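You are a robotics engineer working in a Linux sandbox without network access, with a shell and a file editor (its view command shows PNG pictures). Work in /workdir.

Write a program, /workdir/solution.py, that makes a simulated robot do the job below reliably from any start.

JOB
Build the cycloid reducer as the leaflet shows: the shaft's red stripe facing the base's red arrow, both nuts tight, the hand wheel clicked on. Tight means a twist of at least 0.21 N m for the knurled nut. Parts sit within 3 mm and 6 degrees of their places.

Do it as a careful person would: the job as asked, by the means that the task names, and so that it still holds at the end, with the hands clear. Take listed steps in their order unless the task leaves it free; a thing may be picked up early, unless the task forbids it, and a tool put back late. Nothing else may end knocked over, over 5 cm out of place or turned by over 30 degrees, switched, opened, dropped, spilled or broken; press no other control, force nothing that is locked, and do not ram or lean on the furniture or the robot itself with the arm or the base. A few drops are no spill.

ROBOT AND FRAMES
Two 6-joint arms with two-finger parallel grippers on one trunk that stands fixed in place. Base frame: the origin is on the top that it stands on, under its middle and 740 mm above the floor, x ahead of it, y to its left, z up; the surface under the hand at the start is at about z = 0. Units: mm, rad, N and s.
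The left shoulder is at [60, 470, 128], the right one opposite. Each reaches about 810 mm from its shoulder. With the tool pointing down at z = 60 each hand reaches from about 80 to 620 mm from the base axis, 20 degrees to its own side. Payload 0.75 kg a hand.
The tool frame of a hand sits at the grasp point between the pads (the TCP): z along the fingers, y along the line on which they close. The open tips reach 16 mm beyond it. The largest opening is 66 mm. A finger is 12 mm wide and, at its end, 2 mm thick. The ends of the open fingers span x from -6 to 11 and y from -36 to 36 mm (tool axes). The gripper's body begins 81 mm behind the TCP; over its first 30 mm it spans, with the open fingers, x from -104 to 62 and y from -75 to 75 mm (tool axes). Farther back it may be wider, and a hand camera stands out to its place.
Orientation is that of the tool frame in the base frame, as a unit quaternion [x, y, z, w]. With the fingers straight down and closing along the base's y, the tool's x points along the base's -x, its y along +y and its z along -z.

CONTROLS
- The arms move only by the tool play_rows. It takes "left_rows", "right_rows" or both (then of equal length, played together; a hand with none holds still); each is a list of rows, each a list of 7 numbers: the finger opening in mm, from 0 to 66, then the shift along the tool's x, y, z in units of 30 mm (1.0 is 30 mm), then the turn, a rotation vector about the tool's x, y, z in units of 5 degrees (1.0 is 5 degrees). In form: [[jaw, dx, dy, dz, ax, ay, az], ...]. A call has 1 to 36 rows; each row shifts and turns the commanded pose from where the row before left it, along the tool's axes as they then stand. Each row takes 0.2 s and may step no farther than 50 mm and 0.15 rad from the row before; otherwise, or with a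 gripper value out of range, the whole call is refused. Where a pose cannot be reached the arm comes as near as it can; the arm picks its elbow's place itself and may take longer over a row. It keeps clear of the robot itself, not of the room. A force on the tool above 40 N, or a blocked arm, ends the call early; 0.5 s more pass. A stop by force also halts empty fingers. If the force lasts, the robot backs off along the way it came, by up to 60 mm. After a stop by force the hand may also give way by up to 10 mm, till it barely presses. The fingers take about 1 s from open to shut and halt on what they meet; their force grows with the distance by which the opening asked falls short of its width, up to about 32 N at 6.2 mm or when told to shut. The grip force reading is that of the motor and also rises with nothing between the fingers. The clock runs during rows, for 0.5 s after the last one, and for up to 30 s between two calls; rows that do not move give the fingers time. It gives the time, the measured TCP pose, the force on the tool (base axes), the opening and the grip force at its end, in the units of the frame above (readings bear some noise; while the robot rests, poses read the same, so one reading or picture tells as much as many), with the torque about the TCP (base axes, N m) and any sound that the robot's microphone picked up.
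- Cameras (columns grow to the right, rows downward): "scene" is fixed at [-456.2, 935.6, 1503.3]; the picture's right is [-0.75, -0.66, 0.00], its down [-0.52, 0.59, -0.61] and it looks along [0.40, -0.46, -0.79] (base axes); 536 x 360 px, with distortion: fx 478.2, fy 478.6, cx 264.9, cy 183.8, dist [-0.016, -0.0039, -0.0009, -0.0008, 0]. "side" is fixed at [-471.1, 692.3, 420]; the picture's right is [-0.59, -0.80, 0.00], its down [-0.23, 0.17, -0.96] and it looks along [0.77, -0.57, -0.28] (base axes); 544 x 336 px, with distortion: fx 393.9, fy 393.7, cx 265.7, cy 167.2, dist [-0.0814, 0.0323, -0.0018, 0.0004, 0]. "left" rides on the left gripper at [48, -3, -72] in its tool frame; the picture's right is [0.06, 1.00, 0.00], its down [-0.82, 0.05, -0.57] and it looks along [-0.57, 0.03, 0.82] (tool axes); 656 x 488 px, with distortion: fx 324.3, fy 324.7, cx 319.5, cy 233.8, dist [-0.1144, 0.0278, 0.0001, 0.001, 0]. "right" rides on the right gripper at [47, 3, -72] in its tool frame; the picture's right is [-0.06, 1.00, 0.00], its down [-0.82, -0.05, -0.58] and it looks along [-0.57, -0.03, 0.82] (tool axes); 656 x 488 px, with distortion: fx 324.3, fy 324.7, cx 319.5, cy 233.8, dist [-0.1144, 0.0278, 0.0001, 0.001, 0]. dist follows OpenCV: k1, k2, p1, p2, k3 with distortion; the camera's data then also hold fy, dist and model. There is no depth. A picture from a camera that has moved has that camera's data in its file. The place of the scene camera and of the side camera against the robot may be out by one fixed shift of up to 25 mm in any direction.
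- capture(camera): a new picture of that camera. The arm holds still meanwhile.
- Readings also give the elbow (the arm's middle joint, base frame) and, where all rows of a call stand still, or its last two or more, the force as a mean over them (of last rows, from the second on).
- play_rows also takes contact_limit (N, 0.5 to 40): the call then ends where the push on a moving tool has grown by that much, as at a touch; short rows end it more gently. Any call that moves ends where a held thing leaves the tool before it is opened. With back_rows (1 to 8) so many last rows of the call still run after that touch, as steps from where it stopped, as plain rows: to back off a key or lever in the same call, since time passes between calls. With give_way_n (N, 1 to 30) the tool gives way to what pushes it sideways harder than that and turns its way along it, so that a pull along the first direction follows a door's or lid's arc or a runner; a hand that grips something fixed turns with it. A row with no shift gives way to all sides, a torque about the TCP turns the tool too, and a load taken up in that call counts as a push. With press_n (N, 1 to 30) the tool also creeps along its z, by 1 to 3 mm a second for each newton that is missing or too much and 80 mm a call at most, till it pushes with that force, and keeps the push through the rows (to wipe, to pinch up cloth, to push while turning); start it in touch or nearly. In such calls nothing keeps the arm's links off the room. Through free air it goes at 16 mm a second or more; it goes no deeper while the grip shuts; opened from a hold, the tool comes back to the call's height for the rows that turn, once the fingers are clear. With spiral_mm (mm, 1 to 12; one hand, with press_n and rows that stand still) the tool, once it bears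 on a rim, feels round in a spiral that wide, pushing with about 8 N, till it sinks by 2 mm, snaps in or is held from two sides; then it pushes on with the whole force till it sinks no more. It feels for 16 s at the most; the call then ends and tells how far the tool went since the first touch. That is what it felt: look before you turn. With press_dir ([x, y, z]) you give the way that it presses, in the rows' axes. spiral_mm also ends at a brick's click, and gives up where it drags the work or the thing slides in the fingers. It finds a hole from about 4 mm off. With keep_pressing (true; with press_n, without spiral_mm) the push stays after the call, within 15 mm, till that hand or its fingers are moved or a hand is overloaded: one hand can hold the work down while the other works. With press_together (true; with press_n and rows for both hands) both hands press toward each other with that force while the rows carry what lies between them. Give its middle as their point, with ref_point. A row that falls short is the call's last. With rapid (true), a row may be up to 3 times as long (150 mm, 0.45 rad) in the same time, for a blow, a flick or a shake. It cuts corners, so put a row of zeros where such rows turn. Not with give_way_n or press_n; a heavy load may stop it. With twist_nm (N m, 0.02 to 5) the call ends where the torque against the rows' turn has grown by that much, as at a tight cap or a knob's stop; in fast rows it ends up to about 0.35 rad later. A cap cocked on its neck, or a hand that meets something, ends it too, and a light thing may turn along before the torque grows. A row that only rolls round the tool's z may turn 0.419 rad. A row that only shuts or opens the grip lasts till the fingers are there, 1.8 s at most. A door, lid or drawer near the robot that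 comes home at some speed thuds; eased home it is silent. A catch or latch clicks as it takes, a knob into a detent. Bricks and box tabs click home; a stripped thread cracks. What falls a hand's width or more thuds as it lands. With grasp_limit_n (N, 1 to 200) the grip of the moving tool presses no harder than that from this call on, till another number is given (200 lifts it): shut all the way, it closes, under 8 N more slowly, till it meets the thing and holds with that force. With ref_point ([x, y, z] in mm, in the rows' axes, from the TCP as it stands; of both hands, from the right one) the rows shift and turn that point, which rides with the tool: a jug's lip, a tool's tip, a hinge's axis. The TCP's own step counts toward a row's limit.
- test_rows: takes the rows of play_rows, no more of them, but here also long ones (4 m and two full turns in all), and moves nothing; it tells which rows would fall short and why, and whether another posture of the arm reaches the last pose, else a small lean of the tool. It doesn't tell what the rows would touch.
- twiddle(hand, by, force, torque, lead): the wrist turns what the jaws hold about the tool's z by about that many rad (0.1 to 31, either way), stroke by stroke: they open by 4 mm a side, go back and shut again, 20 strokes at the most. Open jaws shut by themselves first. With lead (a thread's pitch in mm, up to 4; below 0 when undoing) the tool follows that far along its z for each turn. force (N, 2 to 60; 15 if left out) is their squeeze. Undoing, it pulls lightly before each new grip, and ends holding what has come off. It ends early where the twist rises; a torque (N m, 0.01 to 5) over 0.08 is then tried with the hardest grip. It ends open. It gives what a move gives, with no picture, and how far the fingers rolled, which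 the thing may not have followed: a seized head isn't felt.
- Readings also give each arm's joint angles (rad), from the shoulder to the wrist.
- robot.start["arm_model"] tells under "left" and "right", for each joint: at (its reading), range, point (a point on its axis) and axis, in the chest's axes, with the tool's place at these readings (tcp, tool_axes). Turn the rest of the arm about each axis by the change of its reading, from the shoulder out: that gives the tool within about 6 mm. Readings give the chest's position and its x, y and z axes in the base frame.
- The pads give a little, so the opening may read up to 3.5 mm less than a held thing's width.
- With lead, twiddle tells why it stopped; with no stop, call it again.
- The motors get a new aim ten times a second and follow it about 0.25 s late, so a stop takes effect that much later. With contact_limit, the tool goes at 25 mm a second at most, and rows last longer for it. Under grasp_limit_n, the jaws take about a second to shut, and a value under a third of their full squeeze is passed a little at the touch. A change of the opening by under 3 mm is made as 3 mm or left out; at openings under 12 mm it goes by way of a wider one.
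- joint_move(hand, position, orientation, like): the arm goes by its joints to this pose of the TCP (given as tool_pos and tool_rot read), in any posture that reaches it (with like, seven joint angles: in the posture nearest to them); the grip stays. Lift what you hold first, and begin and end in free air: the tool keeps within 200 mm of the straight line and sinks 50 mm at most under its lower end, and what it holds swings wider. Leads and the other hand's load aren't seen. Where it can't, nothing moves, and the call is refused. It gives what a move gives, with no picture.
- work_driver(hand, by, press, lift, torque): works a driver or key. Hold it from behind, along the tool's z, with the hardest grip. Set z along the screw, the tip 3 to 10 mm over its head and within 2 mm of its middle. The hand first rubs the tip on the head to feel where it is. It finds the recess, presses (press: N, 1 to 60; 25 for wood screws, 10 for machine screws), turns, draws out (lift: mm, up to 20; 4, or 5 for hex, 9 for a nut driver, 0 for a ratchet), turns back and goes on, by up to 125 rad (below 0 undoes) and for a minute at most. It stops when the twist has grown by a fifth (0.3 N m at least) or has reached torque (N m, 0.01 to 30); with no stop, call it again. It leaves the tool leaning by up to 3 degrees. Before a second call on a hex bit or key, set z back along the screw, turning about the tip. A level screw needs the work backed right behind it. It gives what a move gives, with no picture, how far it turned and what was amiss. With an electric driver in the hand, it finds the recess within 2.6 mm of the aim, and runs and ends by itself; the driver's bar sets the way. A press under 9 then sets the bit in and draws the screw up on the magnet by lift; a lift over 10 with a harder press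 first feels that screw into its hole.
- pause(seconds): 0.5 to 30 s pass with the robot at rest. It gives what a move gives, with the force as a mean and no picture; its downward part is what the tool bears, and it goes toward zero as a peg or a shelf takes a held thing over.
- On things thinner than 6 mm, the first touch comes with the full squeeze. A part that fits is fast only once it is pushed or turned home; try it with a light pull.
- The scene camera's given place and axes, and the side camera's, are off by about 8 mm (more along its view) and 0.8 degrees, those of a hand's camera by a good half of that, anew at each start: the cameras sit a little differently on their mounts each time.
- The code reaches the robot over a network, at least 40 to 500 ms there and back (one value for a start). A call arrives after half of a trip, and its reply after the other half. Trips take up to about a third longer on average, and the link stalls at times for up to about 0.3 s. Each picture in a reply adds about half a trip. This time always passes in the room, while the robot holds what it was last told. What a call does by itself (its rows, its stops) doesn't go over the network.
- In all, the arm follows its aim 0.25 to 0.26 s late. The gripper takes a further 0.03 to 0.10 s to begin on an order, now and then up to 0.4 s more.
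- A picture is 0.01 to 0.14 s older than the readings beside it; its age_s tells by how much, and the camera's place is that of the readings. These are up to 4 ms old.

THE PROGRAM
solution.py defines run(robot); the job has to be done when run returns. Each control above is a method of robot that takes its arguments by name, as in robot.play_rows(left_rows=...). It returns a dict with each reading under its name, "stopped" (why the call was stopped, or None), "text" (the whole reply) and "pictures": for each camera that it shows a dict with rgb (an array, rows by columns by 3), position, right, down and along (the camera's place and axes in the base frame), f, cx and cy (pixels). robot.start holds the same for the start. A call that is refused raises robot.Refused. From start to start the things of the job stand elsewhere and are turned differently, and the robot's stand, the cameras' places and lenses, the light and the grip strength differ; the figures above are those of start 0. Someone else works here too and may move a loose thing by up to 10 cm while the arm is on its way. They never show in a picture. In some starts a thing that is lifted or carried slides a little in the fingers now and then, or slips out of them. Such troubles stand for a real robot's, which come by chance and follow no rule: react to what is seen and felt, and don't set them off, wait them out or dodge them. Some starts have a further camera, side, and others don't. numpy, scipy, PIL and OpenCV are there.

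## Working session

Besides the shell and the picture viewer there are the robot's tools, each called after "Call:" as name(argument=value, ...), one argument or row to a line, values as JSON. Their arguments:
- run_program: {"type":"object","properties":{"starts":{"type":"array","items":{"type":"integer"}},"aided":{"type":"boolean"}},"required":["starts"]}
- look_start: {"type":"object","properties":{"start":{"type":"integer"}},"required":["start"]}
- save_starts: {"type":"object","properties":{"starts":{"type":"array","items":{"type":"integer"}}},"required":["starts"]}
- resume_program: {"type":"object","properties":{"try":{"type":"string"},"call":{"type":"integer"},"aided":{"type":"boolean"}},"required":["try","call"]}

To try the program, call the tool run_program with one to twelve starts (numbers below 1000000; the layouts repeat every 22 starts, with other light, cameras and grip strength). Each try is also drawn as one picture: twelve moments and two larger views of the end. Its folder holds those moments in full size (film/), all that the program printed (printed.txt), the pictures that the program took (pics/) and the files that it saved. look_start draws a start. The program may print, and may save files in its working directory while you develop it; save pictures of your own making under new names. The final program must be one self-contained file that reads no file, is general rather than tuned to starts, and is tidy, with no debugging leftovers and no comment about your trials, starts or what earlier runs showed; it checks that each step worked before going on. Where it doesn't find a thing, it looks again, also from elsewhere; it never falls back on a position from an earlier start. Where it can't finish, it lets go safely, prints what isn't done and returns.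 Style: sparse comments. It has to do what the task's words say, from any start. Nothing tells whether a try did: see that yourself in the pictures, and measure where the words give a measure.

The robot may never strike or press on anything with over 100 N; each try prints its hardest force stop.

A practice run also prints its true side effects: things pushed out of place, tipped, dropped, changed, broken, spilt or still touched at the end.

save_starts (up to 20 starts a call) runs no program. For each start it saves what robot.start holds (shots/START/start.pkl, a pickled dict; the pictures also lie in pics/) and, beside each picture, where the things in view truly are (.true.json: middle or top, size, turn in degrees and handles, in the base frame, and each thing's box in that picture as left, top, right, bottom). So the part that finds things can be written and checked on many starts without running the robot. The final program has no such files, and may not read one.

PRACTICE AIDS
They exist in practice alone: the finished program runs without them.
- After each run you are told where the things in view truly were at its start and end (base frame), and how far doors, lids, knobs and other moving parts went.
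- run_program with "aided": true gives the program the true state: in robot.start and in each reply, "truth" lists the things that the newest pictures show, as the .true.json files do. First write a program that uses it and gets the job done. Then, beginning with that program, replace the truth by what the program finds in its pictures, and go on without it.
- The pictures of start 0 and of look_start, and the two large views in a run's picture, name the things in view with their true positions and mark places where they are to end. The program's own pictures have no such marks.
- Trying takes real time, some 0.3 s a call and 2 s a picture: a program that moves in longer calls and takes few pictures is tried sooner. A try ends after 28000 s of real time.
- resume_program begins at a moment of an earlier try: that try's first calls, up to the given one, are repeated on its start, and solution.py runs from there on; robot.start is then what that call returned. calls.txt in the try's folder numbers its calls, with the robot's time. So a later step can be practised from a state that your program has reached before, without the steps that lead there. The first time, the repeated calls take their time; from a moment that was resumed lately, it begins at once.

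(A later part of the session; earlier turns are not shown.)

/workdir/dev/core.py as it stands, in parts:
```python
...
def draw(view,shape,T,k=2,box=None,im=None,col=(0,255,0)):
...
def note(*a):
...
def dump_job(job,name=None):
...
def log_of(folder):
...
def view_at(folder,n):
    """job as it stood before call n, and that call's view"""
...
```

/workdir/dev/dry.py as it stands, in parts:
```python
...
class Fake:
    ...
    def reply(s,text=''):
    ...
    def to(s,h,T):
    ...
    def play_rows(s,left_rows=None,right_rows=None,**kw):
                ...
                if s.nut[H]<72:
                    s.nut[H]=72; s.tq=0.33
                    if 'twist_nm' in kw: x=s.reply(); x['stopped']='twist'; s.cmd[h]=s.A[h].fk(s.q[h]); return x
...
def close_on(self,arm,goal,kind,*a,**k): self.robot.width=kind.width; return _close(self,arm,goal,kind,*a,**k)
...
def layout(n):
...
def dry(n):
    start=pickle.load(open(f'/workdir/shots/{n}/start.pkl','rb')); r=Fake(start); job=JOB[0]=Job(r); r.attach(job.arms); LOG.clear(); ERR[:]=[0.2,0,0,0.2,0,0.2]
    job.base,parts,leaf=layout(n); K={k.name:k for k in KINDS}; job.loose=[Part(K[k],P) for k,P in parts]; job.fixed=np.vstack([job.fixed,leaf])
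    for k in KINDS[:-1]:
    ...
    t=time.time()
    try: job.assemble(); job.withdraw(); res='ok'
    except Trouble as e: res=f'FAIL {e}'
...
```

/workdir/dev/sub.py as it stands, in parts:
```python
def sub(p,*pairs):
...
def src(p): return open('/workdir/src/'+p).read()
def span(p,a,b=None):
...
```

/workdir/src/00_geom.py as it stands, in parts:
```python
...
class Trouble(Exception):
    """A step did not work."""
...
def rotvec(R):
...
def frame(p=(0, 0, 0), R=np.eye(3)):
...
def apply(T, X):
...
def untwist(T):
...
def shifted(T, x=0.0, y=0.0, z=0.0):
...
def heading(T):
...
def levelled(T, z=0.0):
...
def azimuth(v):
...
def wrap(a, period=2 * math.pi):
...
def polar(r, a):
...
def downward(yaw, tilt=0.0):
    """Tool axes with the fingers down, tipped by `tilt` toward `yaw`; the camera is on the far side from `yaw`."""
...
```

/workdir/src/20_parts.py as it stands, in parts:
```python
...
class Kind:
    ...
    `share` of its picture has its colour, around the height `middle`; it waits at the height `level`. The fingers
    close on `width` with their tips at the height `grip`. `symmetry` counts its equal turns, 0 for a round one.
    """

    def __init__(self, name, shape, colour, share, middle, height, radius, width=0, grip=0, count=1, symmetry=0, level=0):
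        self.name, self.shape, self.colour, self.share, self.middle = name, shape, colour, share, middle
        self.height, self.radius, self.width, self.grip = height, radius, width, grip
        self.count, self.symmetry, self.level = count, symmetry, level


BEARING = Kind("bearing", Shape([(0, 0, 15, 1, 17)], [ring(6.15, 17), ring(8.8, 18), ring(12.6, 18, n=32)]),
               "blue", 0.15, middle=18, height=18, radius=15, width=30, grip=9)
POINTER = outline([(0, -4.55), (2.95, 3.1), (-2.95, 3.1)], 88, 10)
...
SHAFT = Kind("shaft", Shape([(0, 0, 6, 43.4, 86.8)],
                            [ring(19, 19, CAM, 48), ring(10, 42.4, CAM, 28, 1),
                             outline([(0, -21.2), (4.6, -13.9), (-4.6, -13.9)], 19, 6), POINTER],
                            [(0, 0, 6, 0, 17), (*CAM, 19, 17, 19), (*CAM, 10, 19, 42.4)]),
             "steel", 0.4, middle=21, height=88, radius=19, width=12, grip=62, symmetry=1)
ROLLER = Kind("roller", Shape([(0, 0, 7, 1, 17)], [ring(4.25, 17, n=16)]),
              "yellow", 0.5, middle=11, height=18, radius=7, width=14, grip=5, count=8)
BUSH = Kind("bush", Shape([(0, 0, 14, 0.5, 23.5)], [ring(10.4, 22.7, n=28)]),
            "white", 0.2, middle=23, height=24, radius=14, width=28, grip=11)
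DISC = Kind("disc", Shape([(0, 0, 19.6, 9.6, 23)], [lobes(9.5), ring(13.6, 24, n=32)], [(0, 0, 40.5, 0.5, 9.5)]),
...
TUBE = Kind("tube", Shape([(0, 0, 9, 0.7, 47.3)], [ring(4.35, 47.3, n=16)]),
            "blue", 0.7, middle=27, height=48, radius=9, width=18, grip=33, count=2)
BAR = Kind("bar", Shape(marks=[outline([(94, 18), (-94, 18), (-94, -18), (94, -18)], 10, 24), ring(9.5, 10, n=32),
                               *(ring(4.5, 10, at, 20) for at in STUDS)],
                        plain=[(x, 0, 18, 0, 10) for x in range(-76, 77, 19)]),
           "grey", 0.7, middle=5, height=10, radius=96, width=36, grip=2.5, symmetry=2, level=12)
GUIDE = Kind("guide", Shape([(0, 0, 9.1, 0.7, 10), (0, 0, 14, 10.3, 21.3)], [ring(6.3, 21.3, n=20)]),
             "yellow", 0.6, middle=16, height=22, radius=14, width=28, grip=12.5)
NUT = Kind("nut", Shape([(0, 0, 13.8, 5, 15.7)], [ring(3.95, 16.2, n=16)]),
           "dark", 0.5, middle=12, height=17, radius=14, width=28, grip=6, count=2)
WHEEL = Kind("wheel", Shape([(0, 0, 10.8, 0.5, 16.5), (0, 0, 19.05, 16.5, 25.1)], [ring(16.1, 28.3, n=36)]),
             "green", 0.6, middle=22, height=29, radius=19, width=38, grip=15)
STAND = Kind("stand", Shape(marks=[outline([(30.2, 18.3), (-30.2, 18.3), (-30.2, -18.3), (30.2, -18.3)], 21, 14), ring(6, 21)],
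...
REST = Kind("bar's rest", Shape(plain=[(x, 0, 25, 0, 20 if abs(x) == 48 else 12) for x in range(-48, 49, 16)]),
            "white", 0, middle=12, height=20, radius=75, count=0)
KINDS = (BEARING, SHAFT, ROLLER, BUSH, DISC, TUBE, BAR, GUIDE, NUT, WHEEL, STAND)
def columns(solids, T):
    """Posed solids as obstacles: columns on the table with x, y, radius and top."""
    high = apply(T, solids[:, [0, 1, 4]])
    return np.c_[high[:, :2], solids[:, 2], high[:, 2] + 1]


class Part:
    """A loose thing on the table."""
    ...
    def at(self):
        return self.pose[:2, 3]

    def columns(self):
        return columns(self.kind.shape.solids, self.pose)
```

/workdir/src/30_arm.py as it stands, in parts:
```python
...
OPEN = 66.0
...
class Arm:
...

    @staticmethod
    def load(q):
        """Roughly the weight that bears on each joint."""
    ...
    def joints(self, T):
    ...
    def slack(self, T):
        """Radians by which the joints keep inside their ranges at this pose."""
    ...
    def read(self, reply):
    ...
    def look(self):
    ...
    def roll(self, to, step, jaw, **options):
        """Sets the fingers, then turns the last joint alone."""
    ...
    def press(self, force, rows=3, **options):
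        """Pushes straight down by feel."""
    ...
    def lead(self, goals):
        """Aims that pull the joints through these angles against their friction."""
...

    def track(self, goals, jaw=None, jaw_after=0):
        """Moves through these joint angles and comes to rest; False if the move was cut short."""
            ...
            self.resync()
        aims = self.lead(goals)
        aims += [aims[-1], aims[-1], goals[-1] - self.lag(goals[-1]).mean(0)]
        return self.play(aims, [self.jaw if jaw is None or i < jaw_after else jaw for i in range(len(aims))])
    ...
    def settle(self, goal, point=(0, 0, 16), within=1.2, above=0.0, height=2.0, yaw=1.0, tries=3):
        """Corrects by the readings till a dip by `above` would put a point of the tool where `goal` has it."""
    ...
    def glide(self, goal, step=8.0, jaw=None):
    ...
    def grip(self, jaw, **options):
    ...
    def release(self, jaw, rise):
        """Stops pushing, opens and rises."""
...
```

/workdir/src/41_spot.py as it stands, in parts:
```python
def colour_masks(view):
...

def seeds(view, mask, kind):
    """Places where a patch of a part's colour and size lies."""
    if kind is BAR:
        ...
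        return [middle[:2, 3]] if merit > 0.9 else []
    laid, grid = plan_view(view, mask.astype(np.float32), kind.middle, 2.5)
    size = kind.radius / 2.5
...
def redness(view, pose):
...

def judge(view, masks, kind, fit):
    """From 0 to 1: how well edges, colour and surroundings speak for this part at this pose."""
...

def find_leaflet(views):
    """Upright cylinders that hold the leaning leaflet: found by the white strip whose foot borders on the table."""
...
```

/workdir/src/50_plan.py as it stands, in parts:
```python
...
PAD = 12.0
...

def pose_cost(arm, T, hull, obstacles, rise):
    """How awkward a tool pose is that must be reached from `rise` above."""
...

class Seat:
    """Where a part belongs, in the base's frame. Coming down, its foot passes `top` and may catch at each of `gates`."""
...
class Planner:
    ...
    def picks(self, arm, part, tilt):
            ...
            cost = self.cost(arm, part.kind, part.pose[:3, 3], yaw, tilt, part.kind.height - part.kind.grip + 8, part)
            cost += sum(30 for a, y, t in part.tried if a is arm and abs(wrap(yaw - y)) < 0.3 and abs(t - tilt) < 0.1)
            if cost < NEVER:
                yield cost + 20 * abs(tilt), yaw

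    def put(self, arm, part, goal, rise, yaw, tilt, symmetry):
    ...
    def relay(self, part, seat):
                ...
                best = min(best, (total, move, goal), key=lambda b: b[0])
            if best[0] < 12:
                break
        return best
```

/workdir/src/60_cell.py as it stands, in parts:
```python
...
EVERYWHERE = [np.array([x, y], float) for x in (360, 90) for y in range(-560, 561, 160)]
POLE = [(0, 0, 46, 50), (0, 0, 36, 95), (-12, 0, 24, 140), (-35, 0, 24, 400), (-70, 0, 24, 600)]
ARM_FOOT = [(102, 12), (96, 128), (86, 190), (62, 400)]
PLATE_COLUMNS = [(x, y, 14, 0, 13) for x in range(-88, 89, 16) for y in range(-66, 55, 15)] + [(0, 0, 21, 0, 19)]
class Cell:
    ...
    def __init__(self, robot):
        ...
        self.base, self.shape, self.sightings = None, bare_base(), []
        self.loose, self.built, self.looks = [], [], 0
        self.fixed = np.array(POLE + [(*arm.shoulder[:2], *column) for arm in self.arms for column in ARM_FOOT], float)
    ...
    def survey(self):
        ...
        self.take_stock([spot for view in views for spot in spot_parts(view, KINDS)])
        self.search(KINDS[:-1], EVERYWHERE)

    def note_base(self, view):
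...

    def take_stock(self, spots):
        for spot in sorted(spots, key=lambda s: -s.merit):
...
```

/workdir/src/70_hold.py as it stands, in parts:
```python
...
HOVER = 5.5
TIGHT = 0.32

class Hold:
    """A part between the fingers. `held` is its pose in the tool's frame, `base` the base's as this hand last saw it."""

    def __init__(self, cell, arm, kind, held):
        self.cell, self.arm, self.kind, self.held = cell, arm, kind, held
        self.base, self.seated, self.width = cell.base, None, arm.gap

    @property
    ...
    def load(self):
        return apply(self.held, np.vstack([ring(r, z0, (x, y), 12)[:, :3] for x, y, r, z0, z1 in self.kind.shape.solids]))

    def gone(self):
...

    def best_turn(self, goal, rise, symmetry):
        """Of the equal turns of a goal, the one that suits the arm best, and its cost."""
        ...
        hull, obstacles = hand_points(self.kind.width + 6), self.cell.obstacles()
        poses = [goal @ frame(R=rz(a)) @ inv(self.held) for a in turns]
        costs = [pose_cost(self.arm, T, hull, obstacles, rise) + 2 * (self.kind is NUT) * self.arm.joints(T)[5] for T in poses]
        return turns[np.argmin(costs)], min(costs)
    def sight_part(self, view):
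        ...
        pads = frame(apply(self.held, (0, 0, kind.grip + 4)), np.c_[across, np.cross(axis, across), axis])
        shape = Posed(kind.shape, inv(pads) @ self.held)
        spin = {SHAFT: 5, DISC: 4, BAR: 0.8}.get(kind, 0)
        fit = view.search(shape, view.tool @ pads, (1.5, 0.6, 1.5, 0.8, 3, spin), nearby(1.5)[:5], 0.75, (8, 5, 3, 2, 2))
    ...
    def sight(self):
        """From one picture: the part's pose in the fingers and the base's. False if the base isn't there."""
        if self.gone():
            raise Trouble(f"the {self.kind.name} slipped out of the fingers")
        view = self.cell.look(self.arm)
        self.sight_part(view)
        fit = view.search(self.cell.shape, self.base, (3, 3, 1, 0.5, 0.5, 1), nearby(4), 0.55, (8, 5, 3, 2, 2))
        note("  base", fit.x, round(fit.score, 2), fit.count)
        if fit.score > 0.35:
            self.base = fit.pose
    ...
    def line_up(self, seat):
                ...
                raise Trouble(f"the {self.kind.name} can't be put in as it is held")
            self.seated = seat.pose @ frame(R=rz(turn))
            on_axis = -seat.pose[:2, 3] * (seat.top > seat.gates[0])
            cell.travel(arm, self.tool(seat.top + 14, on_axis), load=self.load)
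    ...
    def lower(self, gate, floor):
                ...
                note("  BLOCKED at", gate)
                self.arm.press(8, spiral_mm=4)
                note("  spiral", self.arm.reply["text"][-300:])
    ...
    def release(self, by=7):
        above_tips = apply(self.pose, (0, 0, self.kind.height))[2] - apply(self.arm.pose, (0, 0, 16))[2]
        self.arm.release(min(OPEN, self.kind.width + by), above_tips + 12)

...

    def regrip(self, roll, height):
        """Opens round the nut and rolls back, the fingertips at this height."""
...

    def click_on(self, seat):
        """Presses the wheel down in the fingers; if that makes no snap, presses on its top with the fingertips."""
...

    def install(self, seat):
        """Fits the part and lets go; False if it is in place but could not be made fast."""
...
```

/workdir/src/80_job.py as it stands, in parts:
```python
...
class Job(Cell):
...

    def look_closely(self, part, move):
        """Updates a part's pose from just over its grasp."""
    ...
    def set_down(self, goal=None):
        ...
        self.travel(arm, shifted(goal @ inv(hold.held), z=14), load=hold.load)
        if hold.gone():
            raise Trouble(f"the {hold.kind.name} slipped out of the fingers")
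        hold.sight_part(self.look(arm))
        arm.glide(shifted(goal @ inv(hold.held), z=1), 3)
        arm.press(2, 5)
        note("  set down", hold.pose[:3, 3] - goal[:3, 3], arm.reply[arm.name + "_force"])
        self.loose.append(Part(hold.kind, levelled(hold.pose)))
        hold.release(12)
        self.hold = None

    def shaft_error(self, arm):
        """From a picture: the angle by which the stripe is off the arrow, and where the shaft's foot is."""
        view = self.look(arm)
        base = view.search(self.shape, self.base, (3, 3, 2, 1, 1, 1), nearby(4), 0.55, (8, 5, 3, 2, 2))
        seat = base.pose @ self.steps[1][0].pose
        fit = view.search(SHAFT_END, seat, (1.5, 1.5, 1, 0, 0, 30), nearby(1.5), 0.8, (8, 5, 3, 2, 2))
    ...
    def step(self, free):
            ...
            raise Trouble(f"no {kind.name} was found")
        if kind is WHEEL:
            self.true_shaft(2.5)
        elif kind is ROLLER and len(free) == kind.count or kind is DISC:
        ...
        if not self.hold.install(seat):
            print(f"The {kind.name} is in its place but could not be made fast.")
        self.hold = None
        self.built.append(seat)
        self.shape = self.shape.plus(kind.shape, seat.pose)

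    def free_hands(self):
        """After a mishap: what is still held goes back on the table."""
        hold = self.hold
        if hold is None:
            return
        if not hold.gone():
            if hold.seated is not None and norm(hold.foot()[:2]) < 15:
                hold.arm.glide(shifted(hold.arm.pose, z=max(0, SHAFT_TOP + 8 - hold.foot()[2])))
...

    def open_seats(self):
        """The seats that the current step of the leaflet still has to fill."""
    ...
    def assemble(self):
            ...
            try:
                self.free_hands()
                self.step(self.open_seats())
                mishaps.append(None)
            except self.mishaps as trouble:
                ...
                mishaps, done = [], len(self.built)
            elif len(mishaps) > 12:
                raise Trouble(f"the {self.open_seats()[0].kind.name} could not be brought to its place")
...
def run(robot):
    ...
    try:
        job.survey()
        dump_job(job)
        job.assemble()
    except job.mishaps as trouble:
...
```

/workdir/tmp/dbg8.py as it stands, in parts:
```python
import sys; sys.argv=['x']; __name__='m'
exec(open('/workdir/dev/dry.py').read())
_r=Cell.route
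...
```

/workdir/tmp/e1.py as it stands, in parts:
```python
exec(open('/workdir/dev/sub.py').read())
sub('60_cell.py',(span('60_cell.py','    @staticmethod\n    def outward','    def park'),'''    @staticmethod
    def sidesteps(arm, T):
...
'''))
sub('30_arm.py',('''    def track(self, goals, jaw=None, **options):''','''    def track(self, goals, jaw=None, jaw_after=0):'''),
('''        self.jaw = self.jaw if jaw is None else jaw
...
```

View /workdir/tmp/v.png

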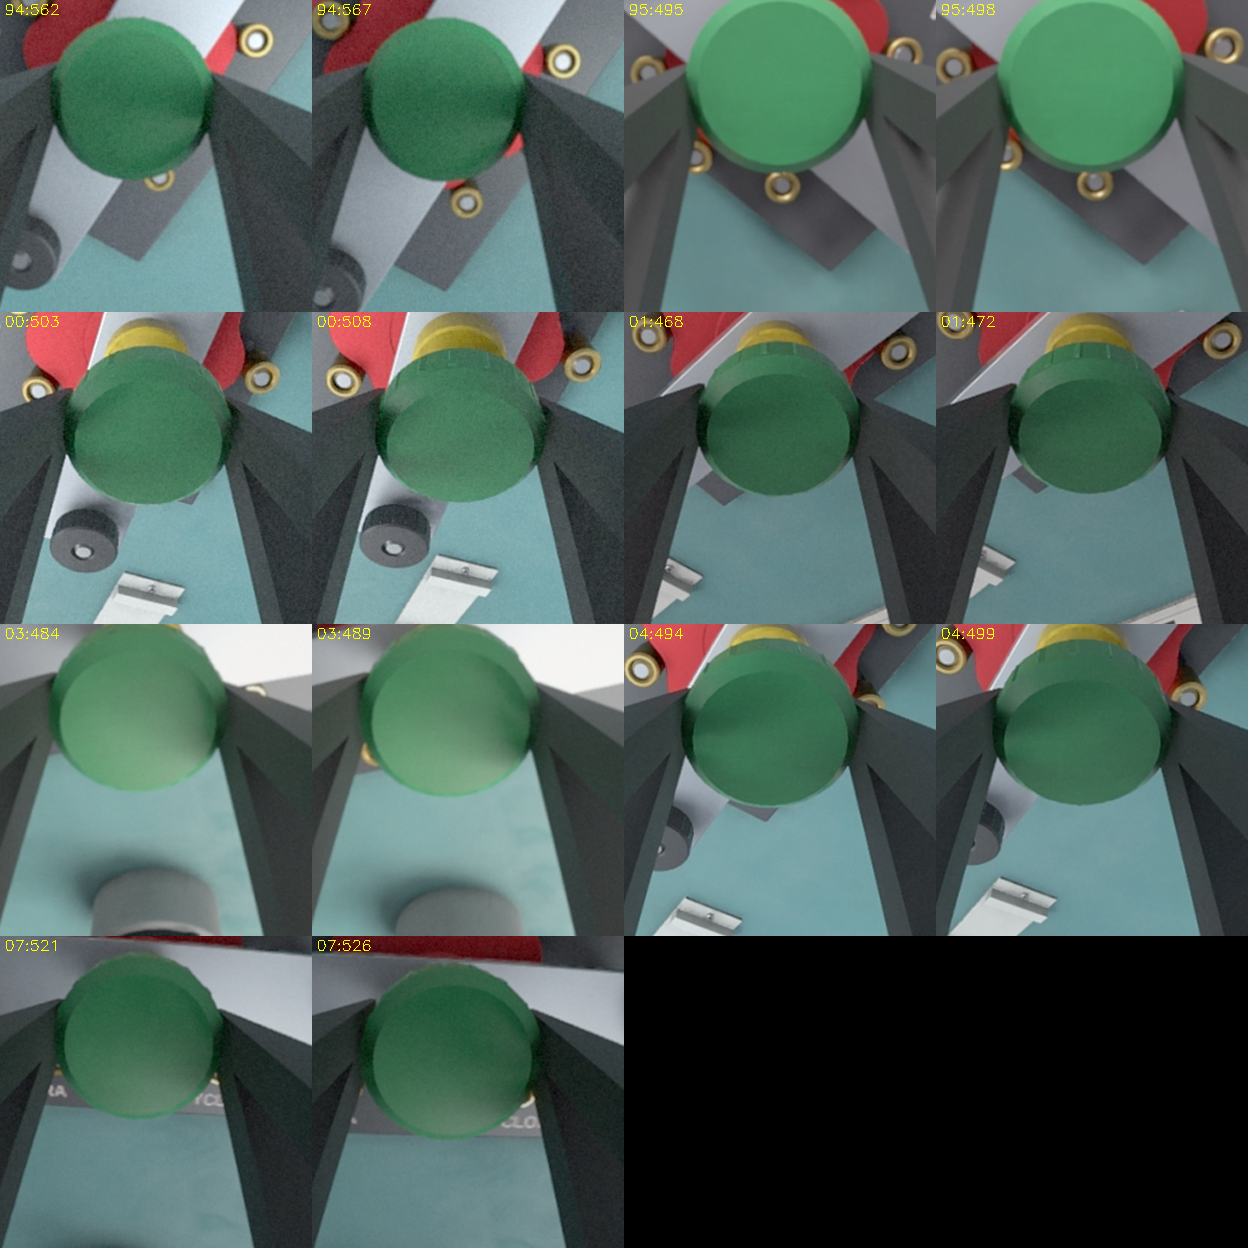

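```bash
cd /workdir; cp -r src tmp/src016; cat > tmp/e2.py <<'E'
exec(open('/workdir/dev/sub.py').read())
# ---- parts
sub('20_parts.py',
('''    close on `width` with their tips at the height `grip`. `symmetry` counts its equal turns, 0 for a round one.
    """

    def __init__(self, name, shape, colour, share, middle, height, radius, width=0, grip=0, count=1, symmetry=0, level=0):
''','''    close on `width` with their tips at the height `grip`. `symmetry` counts its equal turns, 0 for a round one.
    After a fall its axis leans by one of `leans` (degrees).
    """

    def __init__(self, name, shape, colour, share, middle, height, radius, width=0, grip=0, count=1, symmetry=0, level=0,
                 leans=()):
'''),
('''        self.count, self.symmetry, self.level = count, symmetry, level
''','''        self.count, self.symmetry, self.level, self.leans = count, symmetry, level, leans
        self.whole = Shape(shape.solids, [shape.marks])
        self.hull = np.vstack([ring(r, z, (x, y), 12)[:, :3] for x, y, r, *ends in shape.solids for z in ends])

    def lying(self, lean, roll=0):
        """The pose on the table with the axis leaning toward +x and the middle over the origin."""
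        T = frame(R=ry(math.radians(lean)) @ rz(math.radians(roll))) @ frame((0, 0, -self.middle))
        return shifted(T, z=-apply(T, self.hull)[:, 2].min())
'''),
('width=30, grip=9)','width=30, grip=9, leans=(90,))'),
('width=12, grip=62, symmetry=1)','width=12, grip=62, symmetry=1, leans=(100,))'),
('width=14, grip=5, count=8)','width=14, grip=5, count=8, leans=(90,))'),
('width=28, grip=11)','width=28, grip=11, leans=(90,))'),
('width=18, grip=33, count=2)','width=18, grip=33, count=2, leans=(90,))'),
('width=28, grip=12.5)','width=28, grip=13.5, leans=(63, 90, 179))'),
('width=28, grip=6, count=2)','width=28, grip=6, count=2, leans=(90, 179))'),
('width=38, grip=15)','width=38, grip=15, leans=(63, 90, 179))'),
('''    high = apply(T, solids[:, [0, 1, 4]])
    return np.c_[high[:, :2], solids[:, 2], high[:, 2] + 1]
''','''    foot, head, slant = apply(T, solids[:, [0, 1, 3]]), apply(T, solids[:, [0, 1, 4]]), norm(T[:2, 2])
    top = np.maximum(foot, head)[:, 2] + slant * solids[:, 2] + 1
    return np.vstack([np.c_[(head + t * (foot - head))[:, :2], solids[:, 2], top] for t in np.linspace(0, 1, 1 + int(4 * slant))])
'''),
('''        return self.pose[:2, 3]
''','''        return apply(self.pose, (0, 0, self.kind.middle))[:2]

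    @property
    def lean(self):
        return math.degrees(math.acos(np.clip(self.pose[2, 2], -1, 1)))

    @property
    def fallen(self):
        return self.lean > 30
'''))
# ---- arm
sub('30_arm.py',
('''    def track(self, goals''','''    def paced(self, goals):
        """More steps where the elbow is nearly straight: its speed there would read as a large force."""
        path = [self.q]
        for q in goals:
            n = int(abs(q[2] - path[-1][2]) / (0.26 * math.sin(max(q[2] + path[-1][2], 0.4) / 4))) + 1
            path += list(np.linspace(path[-1], q, n + 1)[1:])
        return path[1:]

    def track(self, goals'''),
('''        aims = self.lead(goals)
        aims +=''','''        aims, jaw_after = self.lead(self.paced(goals)), len(self.paced(goals[:jaw_after]))
        aims +='''))
# ---- spotting
sub('41_spot.py',
('''def seeds(view, mask, kind):
    """Places where a patch of a part's colour and size lies."""''','''def seeds(view, mask, kind, z):
    """Places where a patch of a part's colour and size lies at the height z."""'''),
('kind.middle, 2.5)','z, 2.5)'),
(span('41_spot.py','def judge','def find_leaflet'),'''def fit_fallen(view, kind, guess, rest):
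    """A part's fit near a place as it lies in the pose `rest`, whichever way it points."""
    reach = float(np.clip(2000 / norm(guess[:3, 3] - view.camera[:3, 3]), 5, 10))
    shape, spread = Posed(kind.whole, rest), (6, 6, 1, 0, 2 * (kind is SHAFT), 10)
    rough = max((view.fit(shape, guess @ frame(R=rz(a)), spread, (reach, 4, 3)) for a in YAWS), key=lambda f: f.score)
    fit = view.search(shape, rough.pose, spread, nearby(3), 0.8, (5, 3, 2, 2))
    return Fit(fit.pose @ rest, fit.x, fit.score, fit.count)


def judge(view, masks, kind, fit):
    """From 0 to 1: how well edges, colour and surroundings speak for this part at this pose."""
    body = view.silhouette(kind.shape.solids, fit.pose) > 0
    shown = body & (view.hidden == 0)
    in_sight = view.shows(view.pixels(apply(fit.pose, kind.shape.fixed[:, :3]))).mean()
    if in_sight < 0.6 or not shown.any() or (kind.colour != "blue" and masks["blue"][shown].mean() > 0.12):
        return 0
    merit = fit.score * min(1, masks[kind.colour][shown].mean() / kind.share) * min(1, in_sight / 0.85)
    if kind is SHAFT and fit.pose[2, 2] > 0.9:
        merit *= min(1, 0.5 + redness(view, fit.pose))
    return merit * min(1, table_around(view, masks, kind, fit.pose, 8 if kind is BAR else 2) / 0.6)


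def guesses(view, masks, kind, rest, expected):
    """Places on the table where a part may be in the pose `rest`; with `expected`, only those near it."""
    places = list(seeds(view, masks[kind.colour], kind, apply(rest, (0, 0, kind.middle))[2]))
    if expected is not None:
        places = [at for at in places if norm(at - expected) < 20] + [expected]
    for at, level in itertools.product(places, {kind.level, 0}):
        guess = frame((*at, level))
        way = guess[:3, 3] - view.camera[:3, 3]
        if norm(way) < 580 and norm(way[:2]) < -1.4 * way[2] and table_around(view, masks, kind, guess @ rest, 8) > 0.3:
            yield guess


def spot_parts(view, kinds, expected=None):
    """The upright parts of these kinds that a picture shows on the table."""
    masks = colour_masks(view)
    fits = [(kind, fit_upright(view, kind, guess)) for kind in kinds for guess in guesses(view, masks, kind, frame(), expected)]
    spots = [Part(kind, fit.pose, judge(view, masks, kind, fit)) for kind, fit in fits]
    return [spot for spot in spots if spot.merit > 0.45]


def spot_fallen(view, kind, is_free, expected=None):
    """The fallen parts of this kind that a picture shows on free places of the table."""
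    masks = colour_masks(view)
    rests = [kind.lying(lean, roll) for lean in kind.leans for roll in range(0, 360, 90 if kind is SHAFT else 360)]
    fits = [fit_fallen(view, kind, guess, rest) for rest in rests
            for guess in guesses(view, masks, kind, rest, expected) if is_free(guess[:2, 3])]
    spots = [Part(kind, fit.pose, 0.92 * judge(view, masks, kind, fit)) for fit in fits]
    return [spot for spot in spots if spot.merit > 0.45]


'''))
# ---- planning
sub('50_plan.py',
(span('50_plan.py','def pose_cost','class Seat'),'''def fallen_grasp(kind, pose, side, tilt):
    """The tool's pose round a fallen part, the fingers tipped toward its foot; `side` (1 or -1) is the camera's."""
    R = downward(azimuth(-side * pose[:2, 2]), side * tilt)
    at = apply(pose, (0, 0, max(kind.grip + 4, 0.62 * kind.height)))
    return frame((*at[:2], max(at[2], 7 + 3 * tilt)) - R @ (3, 0, PAD), R)


def pose_cost(arm, T, hull, obstacles, rise):
    """How awkward a tool pose is that must be reached from `rise` above."""
    X = apply(T, hull)
    over_table = (X[:, 2] + np.where(hull[:, 2] > 0, 5, -2)).min()
    if over_table < 0.5 or min(arm.slack(T), arm.slack(shifted(T, z=rise))) < 0:
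        return NEVER
    q = arm.joints(T)
    room = min(clearance(X, obstacles), over_table)
    if room < 0.5:
        return NEVER
    stretch = max(0, 0.75 - arm.joints(shifted(T, z=rise))[2])
    return max(0, 9 - room) ** 2 / 4 + 15 * stretch + 0.3 * abs(q[5]) + 4 * max(0, abs(q[5]) - 2.6) + abs(q[3])


'''),
('''            if best[0] < 12:
                break
        return best
''','''            if best[0] < 12:
                break
        return best

    def flip(self, part, arms):
        """How to right a fallen part, or else to lay it where that can be done.

        Gives the arm, the grasp, the part's pose as grasped, and the place and pose to put it down in.
        """
        kind, obstacles, hull = part.kind, self.job.obstacles(part), hand_points(part.kind.width + 14)
        poses, righted, best = [part.pose], frame(), (NEVER, None)
        if part.lean > 150:
            poses, righted = [frame((*part.at, 0), rz(a)) @ kind.lying(179) for a in YAWS[::3]], kind.lying(90)
        elif kind.leans == (90,):
            poses.append(part.pose @ frame((0, 0, kind.height), ry(math.pi)))
        for arm in arms:
            places = self.job.roomy_places(arm, Part(kind, frame()), part.at)[:12:4]
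            for pose, side, tilt in itertools.product(poses, (1, -1), np.radians(range(55, -1, -5))):
                grasp = fallen_grasp(kind, pose, side, tilt)
                cost = pose_cost(arm, grasp, hull, obstacles, 35)
                cost += sum(30 for a, T in part.tried if a is arm and norm(T[:3, :3] - grasp[:3, :3]) < 0.3)
                for (extra, rest), place in itertools.product(((0, righted), (100, shifted(pose, *-part.at))), places):
                    if cost + extra < best[0] - 2:
                        tool = rest @ inv(pose) @ grasp
                        put = min(pose_cost(arm, place @ frame(R=rz(a)) @ tool, hull, obstacles, 20) for a in YAWS)
                        best = min(best, (cost + extra + put, (arm, grasp, pose, place, rest)), key=lambda b: b[0])
        note("flip", round(best[0], 1), part.lean, part.at)
        if best[1] is None:
            raise Trouble(f"the fallen {kind.name} can't be taken")
        return best[1]
'''),
('''            cost += sum(30 for a, y, t in part.tried if a is arm and abs(wrap(yaw - y)) < 0.3 and abs(t - tilt) < 0.1)
            if cost < NEVER:
                yield cost + 20 * abs(tilt), yaw
''','''            if cost < NEVER:
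                yield cost + 20 * abs(tilt) + part.failures(arm, downward(yaw, tilt)), yaw
'''),
('''                cost = pose_cost(arm, grasp, hull, obstacles, 35)
                cost += sum(30 for a, T in part.tried if a is arm and norm(T[:3, :3] - grasp[:3, :3]) < 0.3)
''','''                cost = pose_cost(arm, grasp, hull, obstacles, 35) + part.failures(arm, grasp[:3, :3])
'''))
sub('20_parts.py',('''    def columns(self):
''','''    def failures(self, arm, axes):
        """The cost of the grasps much like this one that have failed."""
        return sum(30 for other, R in self.tried if other is arm and norm(R - axes) < 0.42)

    def columns(self):
'''))
# ---- cell
sub('60_cell.py',
('POLE = [(0, 0, 46, 50), (0, 0, 36, 95), (-12, 0, 24, 140), (-35, 0, 24, 400), (-70, 0, 24, 600)]','POLE = [(0, 0, 50, 50), (0, 0, 40, 95), (-12, 0, 28, 140), (-35, 0, 28, 400), (-70, 0, 28, 600)]'),
('ARM_FOOT = [(102, 12), (96, 128), (86, 190), (62, 400)]','ARM_FOOT = [(107, 12), (101, 128), (97, 190), (70, 400)]'),
('''    @staticmethod
    def sidesteps''','''    def roomy_places(self, arm, part, near):
        """Places on the table to put a part down at, the best first."""
        places, room = self.free_places(part)
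        far = norm(places - arm.shoulder[:2], axis=1)
        merit = np.minimum(room, 45) - 0.05 * norm(places - near, axis=1) - np.maximum(abs(far - 400) - 110, 0)
        return [frame((*at, 0)) for at in places[np.argsort(-merit)]]

    @staticmethod
    def sidesteps'''),
('''        self.search(KINDS[:-1], EVERYWHERE)
''','''        self.surveyed = True
        self.search(KINDS[:-1], EVERYWHERE)
'''),
('''self.loose, self.built, self.looks = [], [], 0''','''self.loose, self.built, self.looks, self.surveyed = [], [], 0, False'''),
(span('60_cell.py','    def take_stock'),'''    def is_free(self, at, without=None):
        taken = self.obstacles(without)
        return -130 < at[0] < 640 and abs(at[1]) < 720 and (norm(taken[:, :2] - at, axis=1) > taken[:, 2] + 5).all()

    def take_stock(self, spots):
        for spot in sorted(spots, key=lambda s: -s.merit):
            if spot.merit > 0.55 and self.lacking(spot.kind) > 0 and self.is_free(spot.at, spot):
                self.loose.append(spot)
                note("found", spot.kind.name, spot.at, spot.merit, "lean", spot.lean)

    def search(self, kinds, places):
        """Looks at one place after another, each time from another side, while parts of these kinds are missing."""
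        for at in places:
            missing = [kind for kind in kinds if self.lacking(kind)]
            if missing:
                self.looks += 1
                view = self.look_at(self.nearer_arm(at), at, roll=(1.3, 0, -1.3)[self.looks % 3])
                self.take_stock(sum((spot_fallen(view, kind, self.is_free) for kind in missing), spot_parts(view, missing)))
'''))
# ---- hold
sub('70_hold.py',
('TIGHT = 0.32','TIGHT = 0.35'),
('''        self.base, self.seated, self.width = cell.base, None, arm.gap
''','''        self.base, self.seat, self.seated, self.width = cell.base, None, None, arm.gap
'''),
('''        return apply(self.held, np.vstack([ring(r, z0, (x, y), 12)[:, :3] for x, y, r, z0, z1 in self.kind.shape.solids]))
''','''        return apply(self.held, self.kind.hull)
'''),
('''    def best_turn(self, goal, rise, symmetry):''','''    def best_turn(self, goal, rise, symmetry, rest=frame()):'''),
('''        poses = [goal @ frame(R=rz(a)) @ inv(self.held) for a in turns]
''','''        poses = [shifted(goal, z=3) @ frame(R=rz(a)) @ rest @ inv(self.held) for a in turns]
'''),
('''        shape = Posed(kind.shape, inv(pads) @ self.held)
''','''        shape = Posed(kind.shape if axis[2] < -0.8 else kind.whole, inv(pads) @ self.held)
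'''),
('''        if self.gone():
            raise Trouble(f"the {self.kind.name} slipped out of the fingers")
        view = self.cell.look(self.arm)
''','''        if self.gone():
            raise Trouble(f"the {self.kind.name} slipped out of the fingers")
        return self.observe()

    def observe(self):
        view = self.cell.look(self.arm)
'''),
('''            self.seated = seat.pose @ frame(R=rz(turn))
''','''            self.seat, self.seated = seat, seat.pose @ frame(R=rz(turn))
'''),
('self.arm.press(8, spiral_mm=4)','self.arm.press(4, spiral_mm=4)'),
('''        above_tips = apply(self.pose, (0, 0, self.kind.height))[2] - apply(self.arm.pose, (0, 0, 16))[2]
''','''        above_tips = apply(self.pose, self.kind.hull)[:, 2].max() - apply(self.arm.pose, (0, 0, 16))[2]
'''),
(span('70_hold.py','    def regrip','    def click_on'),'''    def on_stud(self, height):
        """Takes the nut to be on its stud, wherever the fingers have got to."""
        self.held = inv(self.arm.pose) @ self.base @ frame((*self.seated[:2, 3], height))

    def regrip(self, roll, height):
        """Opens round the nut and rolls back, the fingertips at this height."""
        arm = self.arm

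        def centre(within):
            tips = frame(apply(self.base, (*self.seated[:2, 3], height)), downward(heading(arm.pose) + math.pi))
            arm.settle(tips @ frame((0, 0, -16)), within=within, height=within + 1, yaw=5, tries=2)

        arm.grip(36)
        centre(2.5)
        arm.roll(roll, 0.4, 36)
        centre(1.5)

    def tighten(self, end):
        """Turns on by small steps till the twist is reached, fails to come or the fingers slip; gives the twist read."""
        arm, torques = self.arm, [0]
        while torques[-1] < TIGHT and arm.gap > self.width - 1.5 and arm.q[5] < end and len(torques) < 5 + 40 * max(torques):
            arm.roll((arm.q if arm.lost else arm.aim)[5] + 0.03, 0.1, 0)
            torques.append(arm.torque)
        note("  tighten", torques, arm.gap)
        return max(torques)

    def screw_on(self, seat):
        arm, heights, stop_at = self.arm, [self.foot()[2]], 0.16
        first, last = self.roll_range()
        arm.glide(self.tool(heights[0] - 2))
        while len(heights) < 7 or heights[-7] - heights[-1] > 0.3 * (last - first):
            near = heights[-1] < seat.z + 2.7
            ran = arm.roll(last - 0.25, 0.09 if near else 0.4, 0, twist_nm=stop_at if near else 0.3)
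            note("  stroke", ran, arm.q[5], arm.torque, arm.gap, arm.reply.get("heard"))
            self.on_stud(heights[-1] - 1)
            if not self.gone():
                self.observe()
            heights.append(np.clip(self.foot()[2], heights[-1] - 3, heights[-1] + 1))
            if (not ran or arm.torque > 0.15) and heights[-1] < seat.z + 3.5:
                if self.tighten(last + 0.1) > 0.28:
                    arm.grip(36)
                    self.release(8)
                    return True
                stop_at = min(stop_at + 0.03, 0.25)
            self.regrip(first, seat.z + 7)
            if heights[-1] > seat.z + 6 and heights[-2] - heights[-1] < 0.4:
                arm.grip(0)
                arm.glide(shifted(arm.pose, z=-3))
        arm.grip(0)
        self.on_stud(heights[-1])
        if heights[-1] > seat.z + 7:
            raise Trouble("the nut's thread does not catch")
        self.release(8)
        return False

'''),
('''    def install(self''','''    def landed(self):
        """Where a part that was lost over its seat has come to rest on its way in; None if it isn't there."""
        if self.seated is None or norm(self.foot()[:2]) > 12:
            return None
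        heights = np.arange(0, self.foot()[2] - self.seat.z + 4, 3)
        self.cell.travel(self.arm, self.tool(max(self.foot()[2], self.seat.top) + 30), OPEN)
        view, kind = self.cell.look(self.arm), self.kind
        self.base = view.search(self.cell.shape, self.base, (3, 3, 1, 0.5, 0.5, 1), nearby(4), 0.55, (8, 5, 3, 2, 2)).pose
        fit = view.search(kind.shape, self.base @ self.seated, (1, 1, 30, 2, 2, 8 if kind.symmetry else 0),
                          [(0, 0, z, 0, 0, 0) for z in heights], 0.85, (5, 3, 2, 2))
        body = (view.silhouette(kind.shape.solids, fit.pose) > 0) & (view.hidden == 0)
        coloured = colour_masks(view)[kind.colour][body].sum() > 0.6 * kind.share * body.sum()
        note("  landed", fit.x, fit.score, coloured)
        return fit.pose if fit.score > 0.5 and coloured else None

    def install(self'''))
# ---- job
sub('80_job.py',
(span('80_job.py','    def look_closely','    def shaft_error'),'''    def find_again(self, part, arm):
        """Updates a part's pose from a picture taken where the hand is."""
        kind, view = part.kind, self.look(arm)
        spots = spot_parts(view, [kind], part.at)
        if all(spot.merit < 0.8 for spot in spots):
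            spots += spot_fallen(view, kind, lambda at: True, part.at)
        spot = max((s for s in spots if norm(s.at - part.at) < 22), key=lambda s: s.merit, default=None)
        if spot is None:
            self.loose.remove(part)
            self.last_seen[kind] = part.at
            raise Trouble(f"the {kind.name} is not where it was")
        note("pick", kind.name, arm.name, "off", spot.at - part.at, "merit", spot.merit, "lean", spot.lean)
        spread = (3, 3, 1.2, 0, 0, 5 if kind.symmetry else 0)
        part.pose = spot.pose if spot.fallen else view.fit(kind.shape, spot.pose, spread, (3, 2, 2)).pose

    def take(self, part, arm, grasp, over):
        self.close_on(arm, grasp, part.kind, over)
        held = inv(arm.pose) @ part.pose
        held[1, 3] -= apply(held, (0, 0, part.kind.grip))[1]
        self.loose.remove(part)
        if part.kind is BAR and part.pose[2, 3] > 6:
            self.loose.append(Part(REST, levelled(part.pose)))
        self.hold = Hold(self, arm, part.kind, held)

    def pick(self, part, move):
        """Takes a part; False if it stands so differently that the move has to be planned anew."""
        arm, kind, planned, checked = move.arm, part.kind, part.pose, part.checked
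        part.tried.append((arm, downward(move.yaw, move.tilt)))
        above = shifted(grasp_pose(kind, part.pose[:3, 3], move.yaw, move.tilt), z=kind.height - kind.grip + 30)
        out_of_sight = (kind.height + 30) * math.sin(move.tilt) + min(kind.radius, 46) - 32
        further = shifted(above, *polar(-max(0, out_of_sight), move.yaw))
        self.travel(arm, further if pose_cost(arm, further, hand_points(OPEN), self.obstacles(), 0) < 20 else above, OPEN)
        self.find_again(part, arm)
        part.checked = True
        turned = wrap(heading(part.pose) - heading(planned), 2 * math.pi / kind.symmetry) if kind.symmetry else 0
        note("  move", np.degrees([move.yaw, move.tilt]), move.cost)
        if part.fallen or not checked and (norm(part.at - planned[:2, 3]) > 8 or abs(turned) > 0.3):
            note("REPLAN")
            part.tried.pop()
            return False
        self.take(part, arm, grasp_pose(kind, part.pose[:3, 3], move.yaw + turned * (kind is BAR), move.tilt), kind.height - kind.grip)
        return True

    def stand_up(self, part):
        arm, grasp, *_ = Planner(self).flip(part, self.arms)
        part.tried.append((arm, grasp[:3, :3]))
        self.travel(arm, shifted(grasp, z=45), OPEN)
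        self.find_again(part, arm)
        part.tried.pop()
        if part.fallen:
            arm, grasp, part.pose, place, rest = Planner(self).flip(part, [arm])
            part.tried.append((arm, grasp[:3, :3]))
            if norm(rotvec(grasp[:3, :3].T @ arm.pose[:3, :3])) > 0.4:
                self.travel(arm, shifted(grasp, z=45))
            self.take(part, arm, grasp, 25)
            self.set_down(place, rest)

    def set_down(self, place=None, rest=None):
        """Puts the held part on the table, upright or in the pose `rest`: at the place, or on a free one near the hand."""
        hold, arm = self.hold, self.hold.arm
        hold.rest = hold.rest if rest is None else rest
        if place is None:
            upright = levelled(hold.pose)
            place = self.roomy_places(arm, Part(hold.kind, upright), upright[:2, 3])[0] @ frame(R=upright[:3, :3])
        goal = place @ frame(R=rz(hold.best_turn(place, 20, 2 * (hold.kind is BAR))[0])) @ hold.rest
        self.travel(arm, shifted(goal @ inv(hold.held), z=14), load=hold.load)
        if hold.gone():
            raise Trouble(f"the {hold.kind.name} slipped out of the fingers")
        hold.sight_part(self.look(arm))
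        arm.glide(shifted(goal @ inv(hold.held), z=1), 3)
        arm.press(2, 5)
        note("  set down", untwist(inv(goal) @ hold.pose), arm.reply[arm.name + "_force"])
        self.loose.append(Part(hold.kind, shifted(goal, *(hold.pose - goal)[:2, 3])))
        hold.release(12)
        self.hold = None

'''),
('''        if kind is WHEEL:
            self.true_shaft(2.5)''','''        for part in self.loose:
            if part.kind is kind and part.fallen:
                return self.stand_up(part)
        if kind is WHEEL:
            self.true_shaft(2.5)'''),
('''            print(f"The {kind.name} is in its place but could not be made fast.")
        self.hold = None
        self.built.append(seat)
        self.shape = self.shape.plus(kind.shape, seat.pose)
''','''            print(f"The {kind.name} is in its place but could not be made fast.")
        self.fitted(seat)

    def fitted(self, seat):
        self.hold = None
        self.built.append(seat)
        self.shape = self.shape.plus(seat.kind.shape, seat.pose)
'''),
(span('80_job.py','''        if not hold.gone():
            if hold.seated''','    def open_seats'),'''        if hold.gone():
            self.last_seen[hold.kind], self.hold = hold.pose[:2, 3], None
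            pose = hold.landed()
            if pose is None:
                return
            del self.last_seen[hold.kind]
            if (inv(hold.base) @ pose)[2, 3] < hold.seat.z + 2 and hold.kind not in (NUT, WHEEL):
                return self.fitted(hold.seat)
            self.close_on(hold.arm, pose @ inv(hold.held), hold.kind, 25)
            self.hold = hold
        if hold.seated is not None and norm(hold.foot()[:2]) < 15:
            hold.arm.glide(shifted(hold.arm.pose, z=max(0, SHAFT_TOP + 8 - hold.foot()[2])))
        self.set_down()

'''),
('''                self.free_hands()
                self.step(self.open_seats())
''','''                if not self.surveyed:
                    self.survey()
                elif self.hold:
                    self.free_hands()
                else:
                    self.step(self.open_seats())
'''),
('elif len(mishaps) > 12:','elif len(mishaps) > 20:'),
('''        job.survey()
        dump_job(job)
        job.assemble()''','''        job.assemble()'''))
sub('70_hold.py',
('''    def best_turn(self, goal, rise, symmetry, rest=frame()):''','''    def best_turn(self, goal, rise, symmetry):'''),
('''@ rest @ inv(self.held) for a in turns]''','''@ self.rest @ inv(self.held) for a in turns]'''),
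('''        self.base, self.seat, self.seated, self.width = cell.base, None, None, arm.gap
''','''        self.base, self.seat, self.seated, self.width, self.rest = cell.base, None, None, arm.gap, frame()
'''))
sub('80_job.py',
('''            self.set_down(place, rest)

    def set_down(self, place=None, rest=None):
        """Puts the held part on the table, upright or in the pose `rest`: at the place, or on a free one near the hand."""
        hold, arm = self.hold, self.hold.arm
        hold.rest = hold.rest if rest is None else rest
''','''            self.hold.rest = rest
            self.set_down(place)

    def set_down(self, place=None):
        """Puts the held part on the table: at the place, or on a free one near the hand."""
        hold, arm = self.hold, self.hold.arm
'''))
sub('70_hold.py',('''`held` is its pose in the tool's frame, `base` the base's as this hand last saw it."""''','''

    `held` is its pose in the tool's frame, `rest` the one it would be put on the table in, and `base` is the base's
    pose as this hand last saw it.
    """'''))
s=src('70_hold.py').replace('between the fingers. \n','between the fingers.\n'); open('/workdir/src/70_hold.py','w').write(s)
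sub('/workdir/dev/dry.py',("job.base,parts,leaf=layout(n);","job.surveyed=True; job.base,parts,leaf=layout(n);"),
("s.tq=0.33","s.tq=0.36"),("""'tilted',sum(l.startswith('pick') and not re.search(r' -?0\\.\\] off',l) for l in LOG)""","""'tilted',sum(l.startswith('  move') and not re.search(r' -?0\\.\\] ',l) for l in LOG),'worst',max(float(l.split()[-1]) for l in LOG if l.startswith('  move'))"""))
E
python tmp/e2.py && cat > tmp/a7.py <<'E'
import sys; sys.path.insert(0,'/workdir/dev')
from core import *
f='runs/016_start106'; d=log_of(f); ims=[]
caps=[i+1 for i,l in enumerate(d['log']) if l['name']=='capture' and i>54][:8]
for n in caps:
    job,v=view_at(f,n); t=time.time()
    S=spot_fallen(v,SHAFT,job.is_free); U=spot_parts(v,[SHAFT])
    print(n,round(time.time()-t,1),[(s.at.round(),round(s.merit,2),round(s.lean),round(math.degrees(azimuth(s.pose[:,2])))) for s in S+U])
    if S:
        s=max(S,key=lambda s:s.merit); ims.append(draw(v,SHAFT.whole,s.pose,3,box=130))
cv2.imwrite('tmp/v.png',np.hstack(ims[:4]))
E
python tmp/a7.py
```

```text
58 4.6 []
60 5.6 []
62 1.6 []
64 4.3 []
67 3.7 [(array([165., 104.]), np.float64(0.46), 104, -103), (array([162., 103.]), np.float64(0.51), 103, -101), (array([162., 105.]), np.float64(0.49), 106, -102)]
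69 2.7 []
71 2.1 []
73 1.8 []
```

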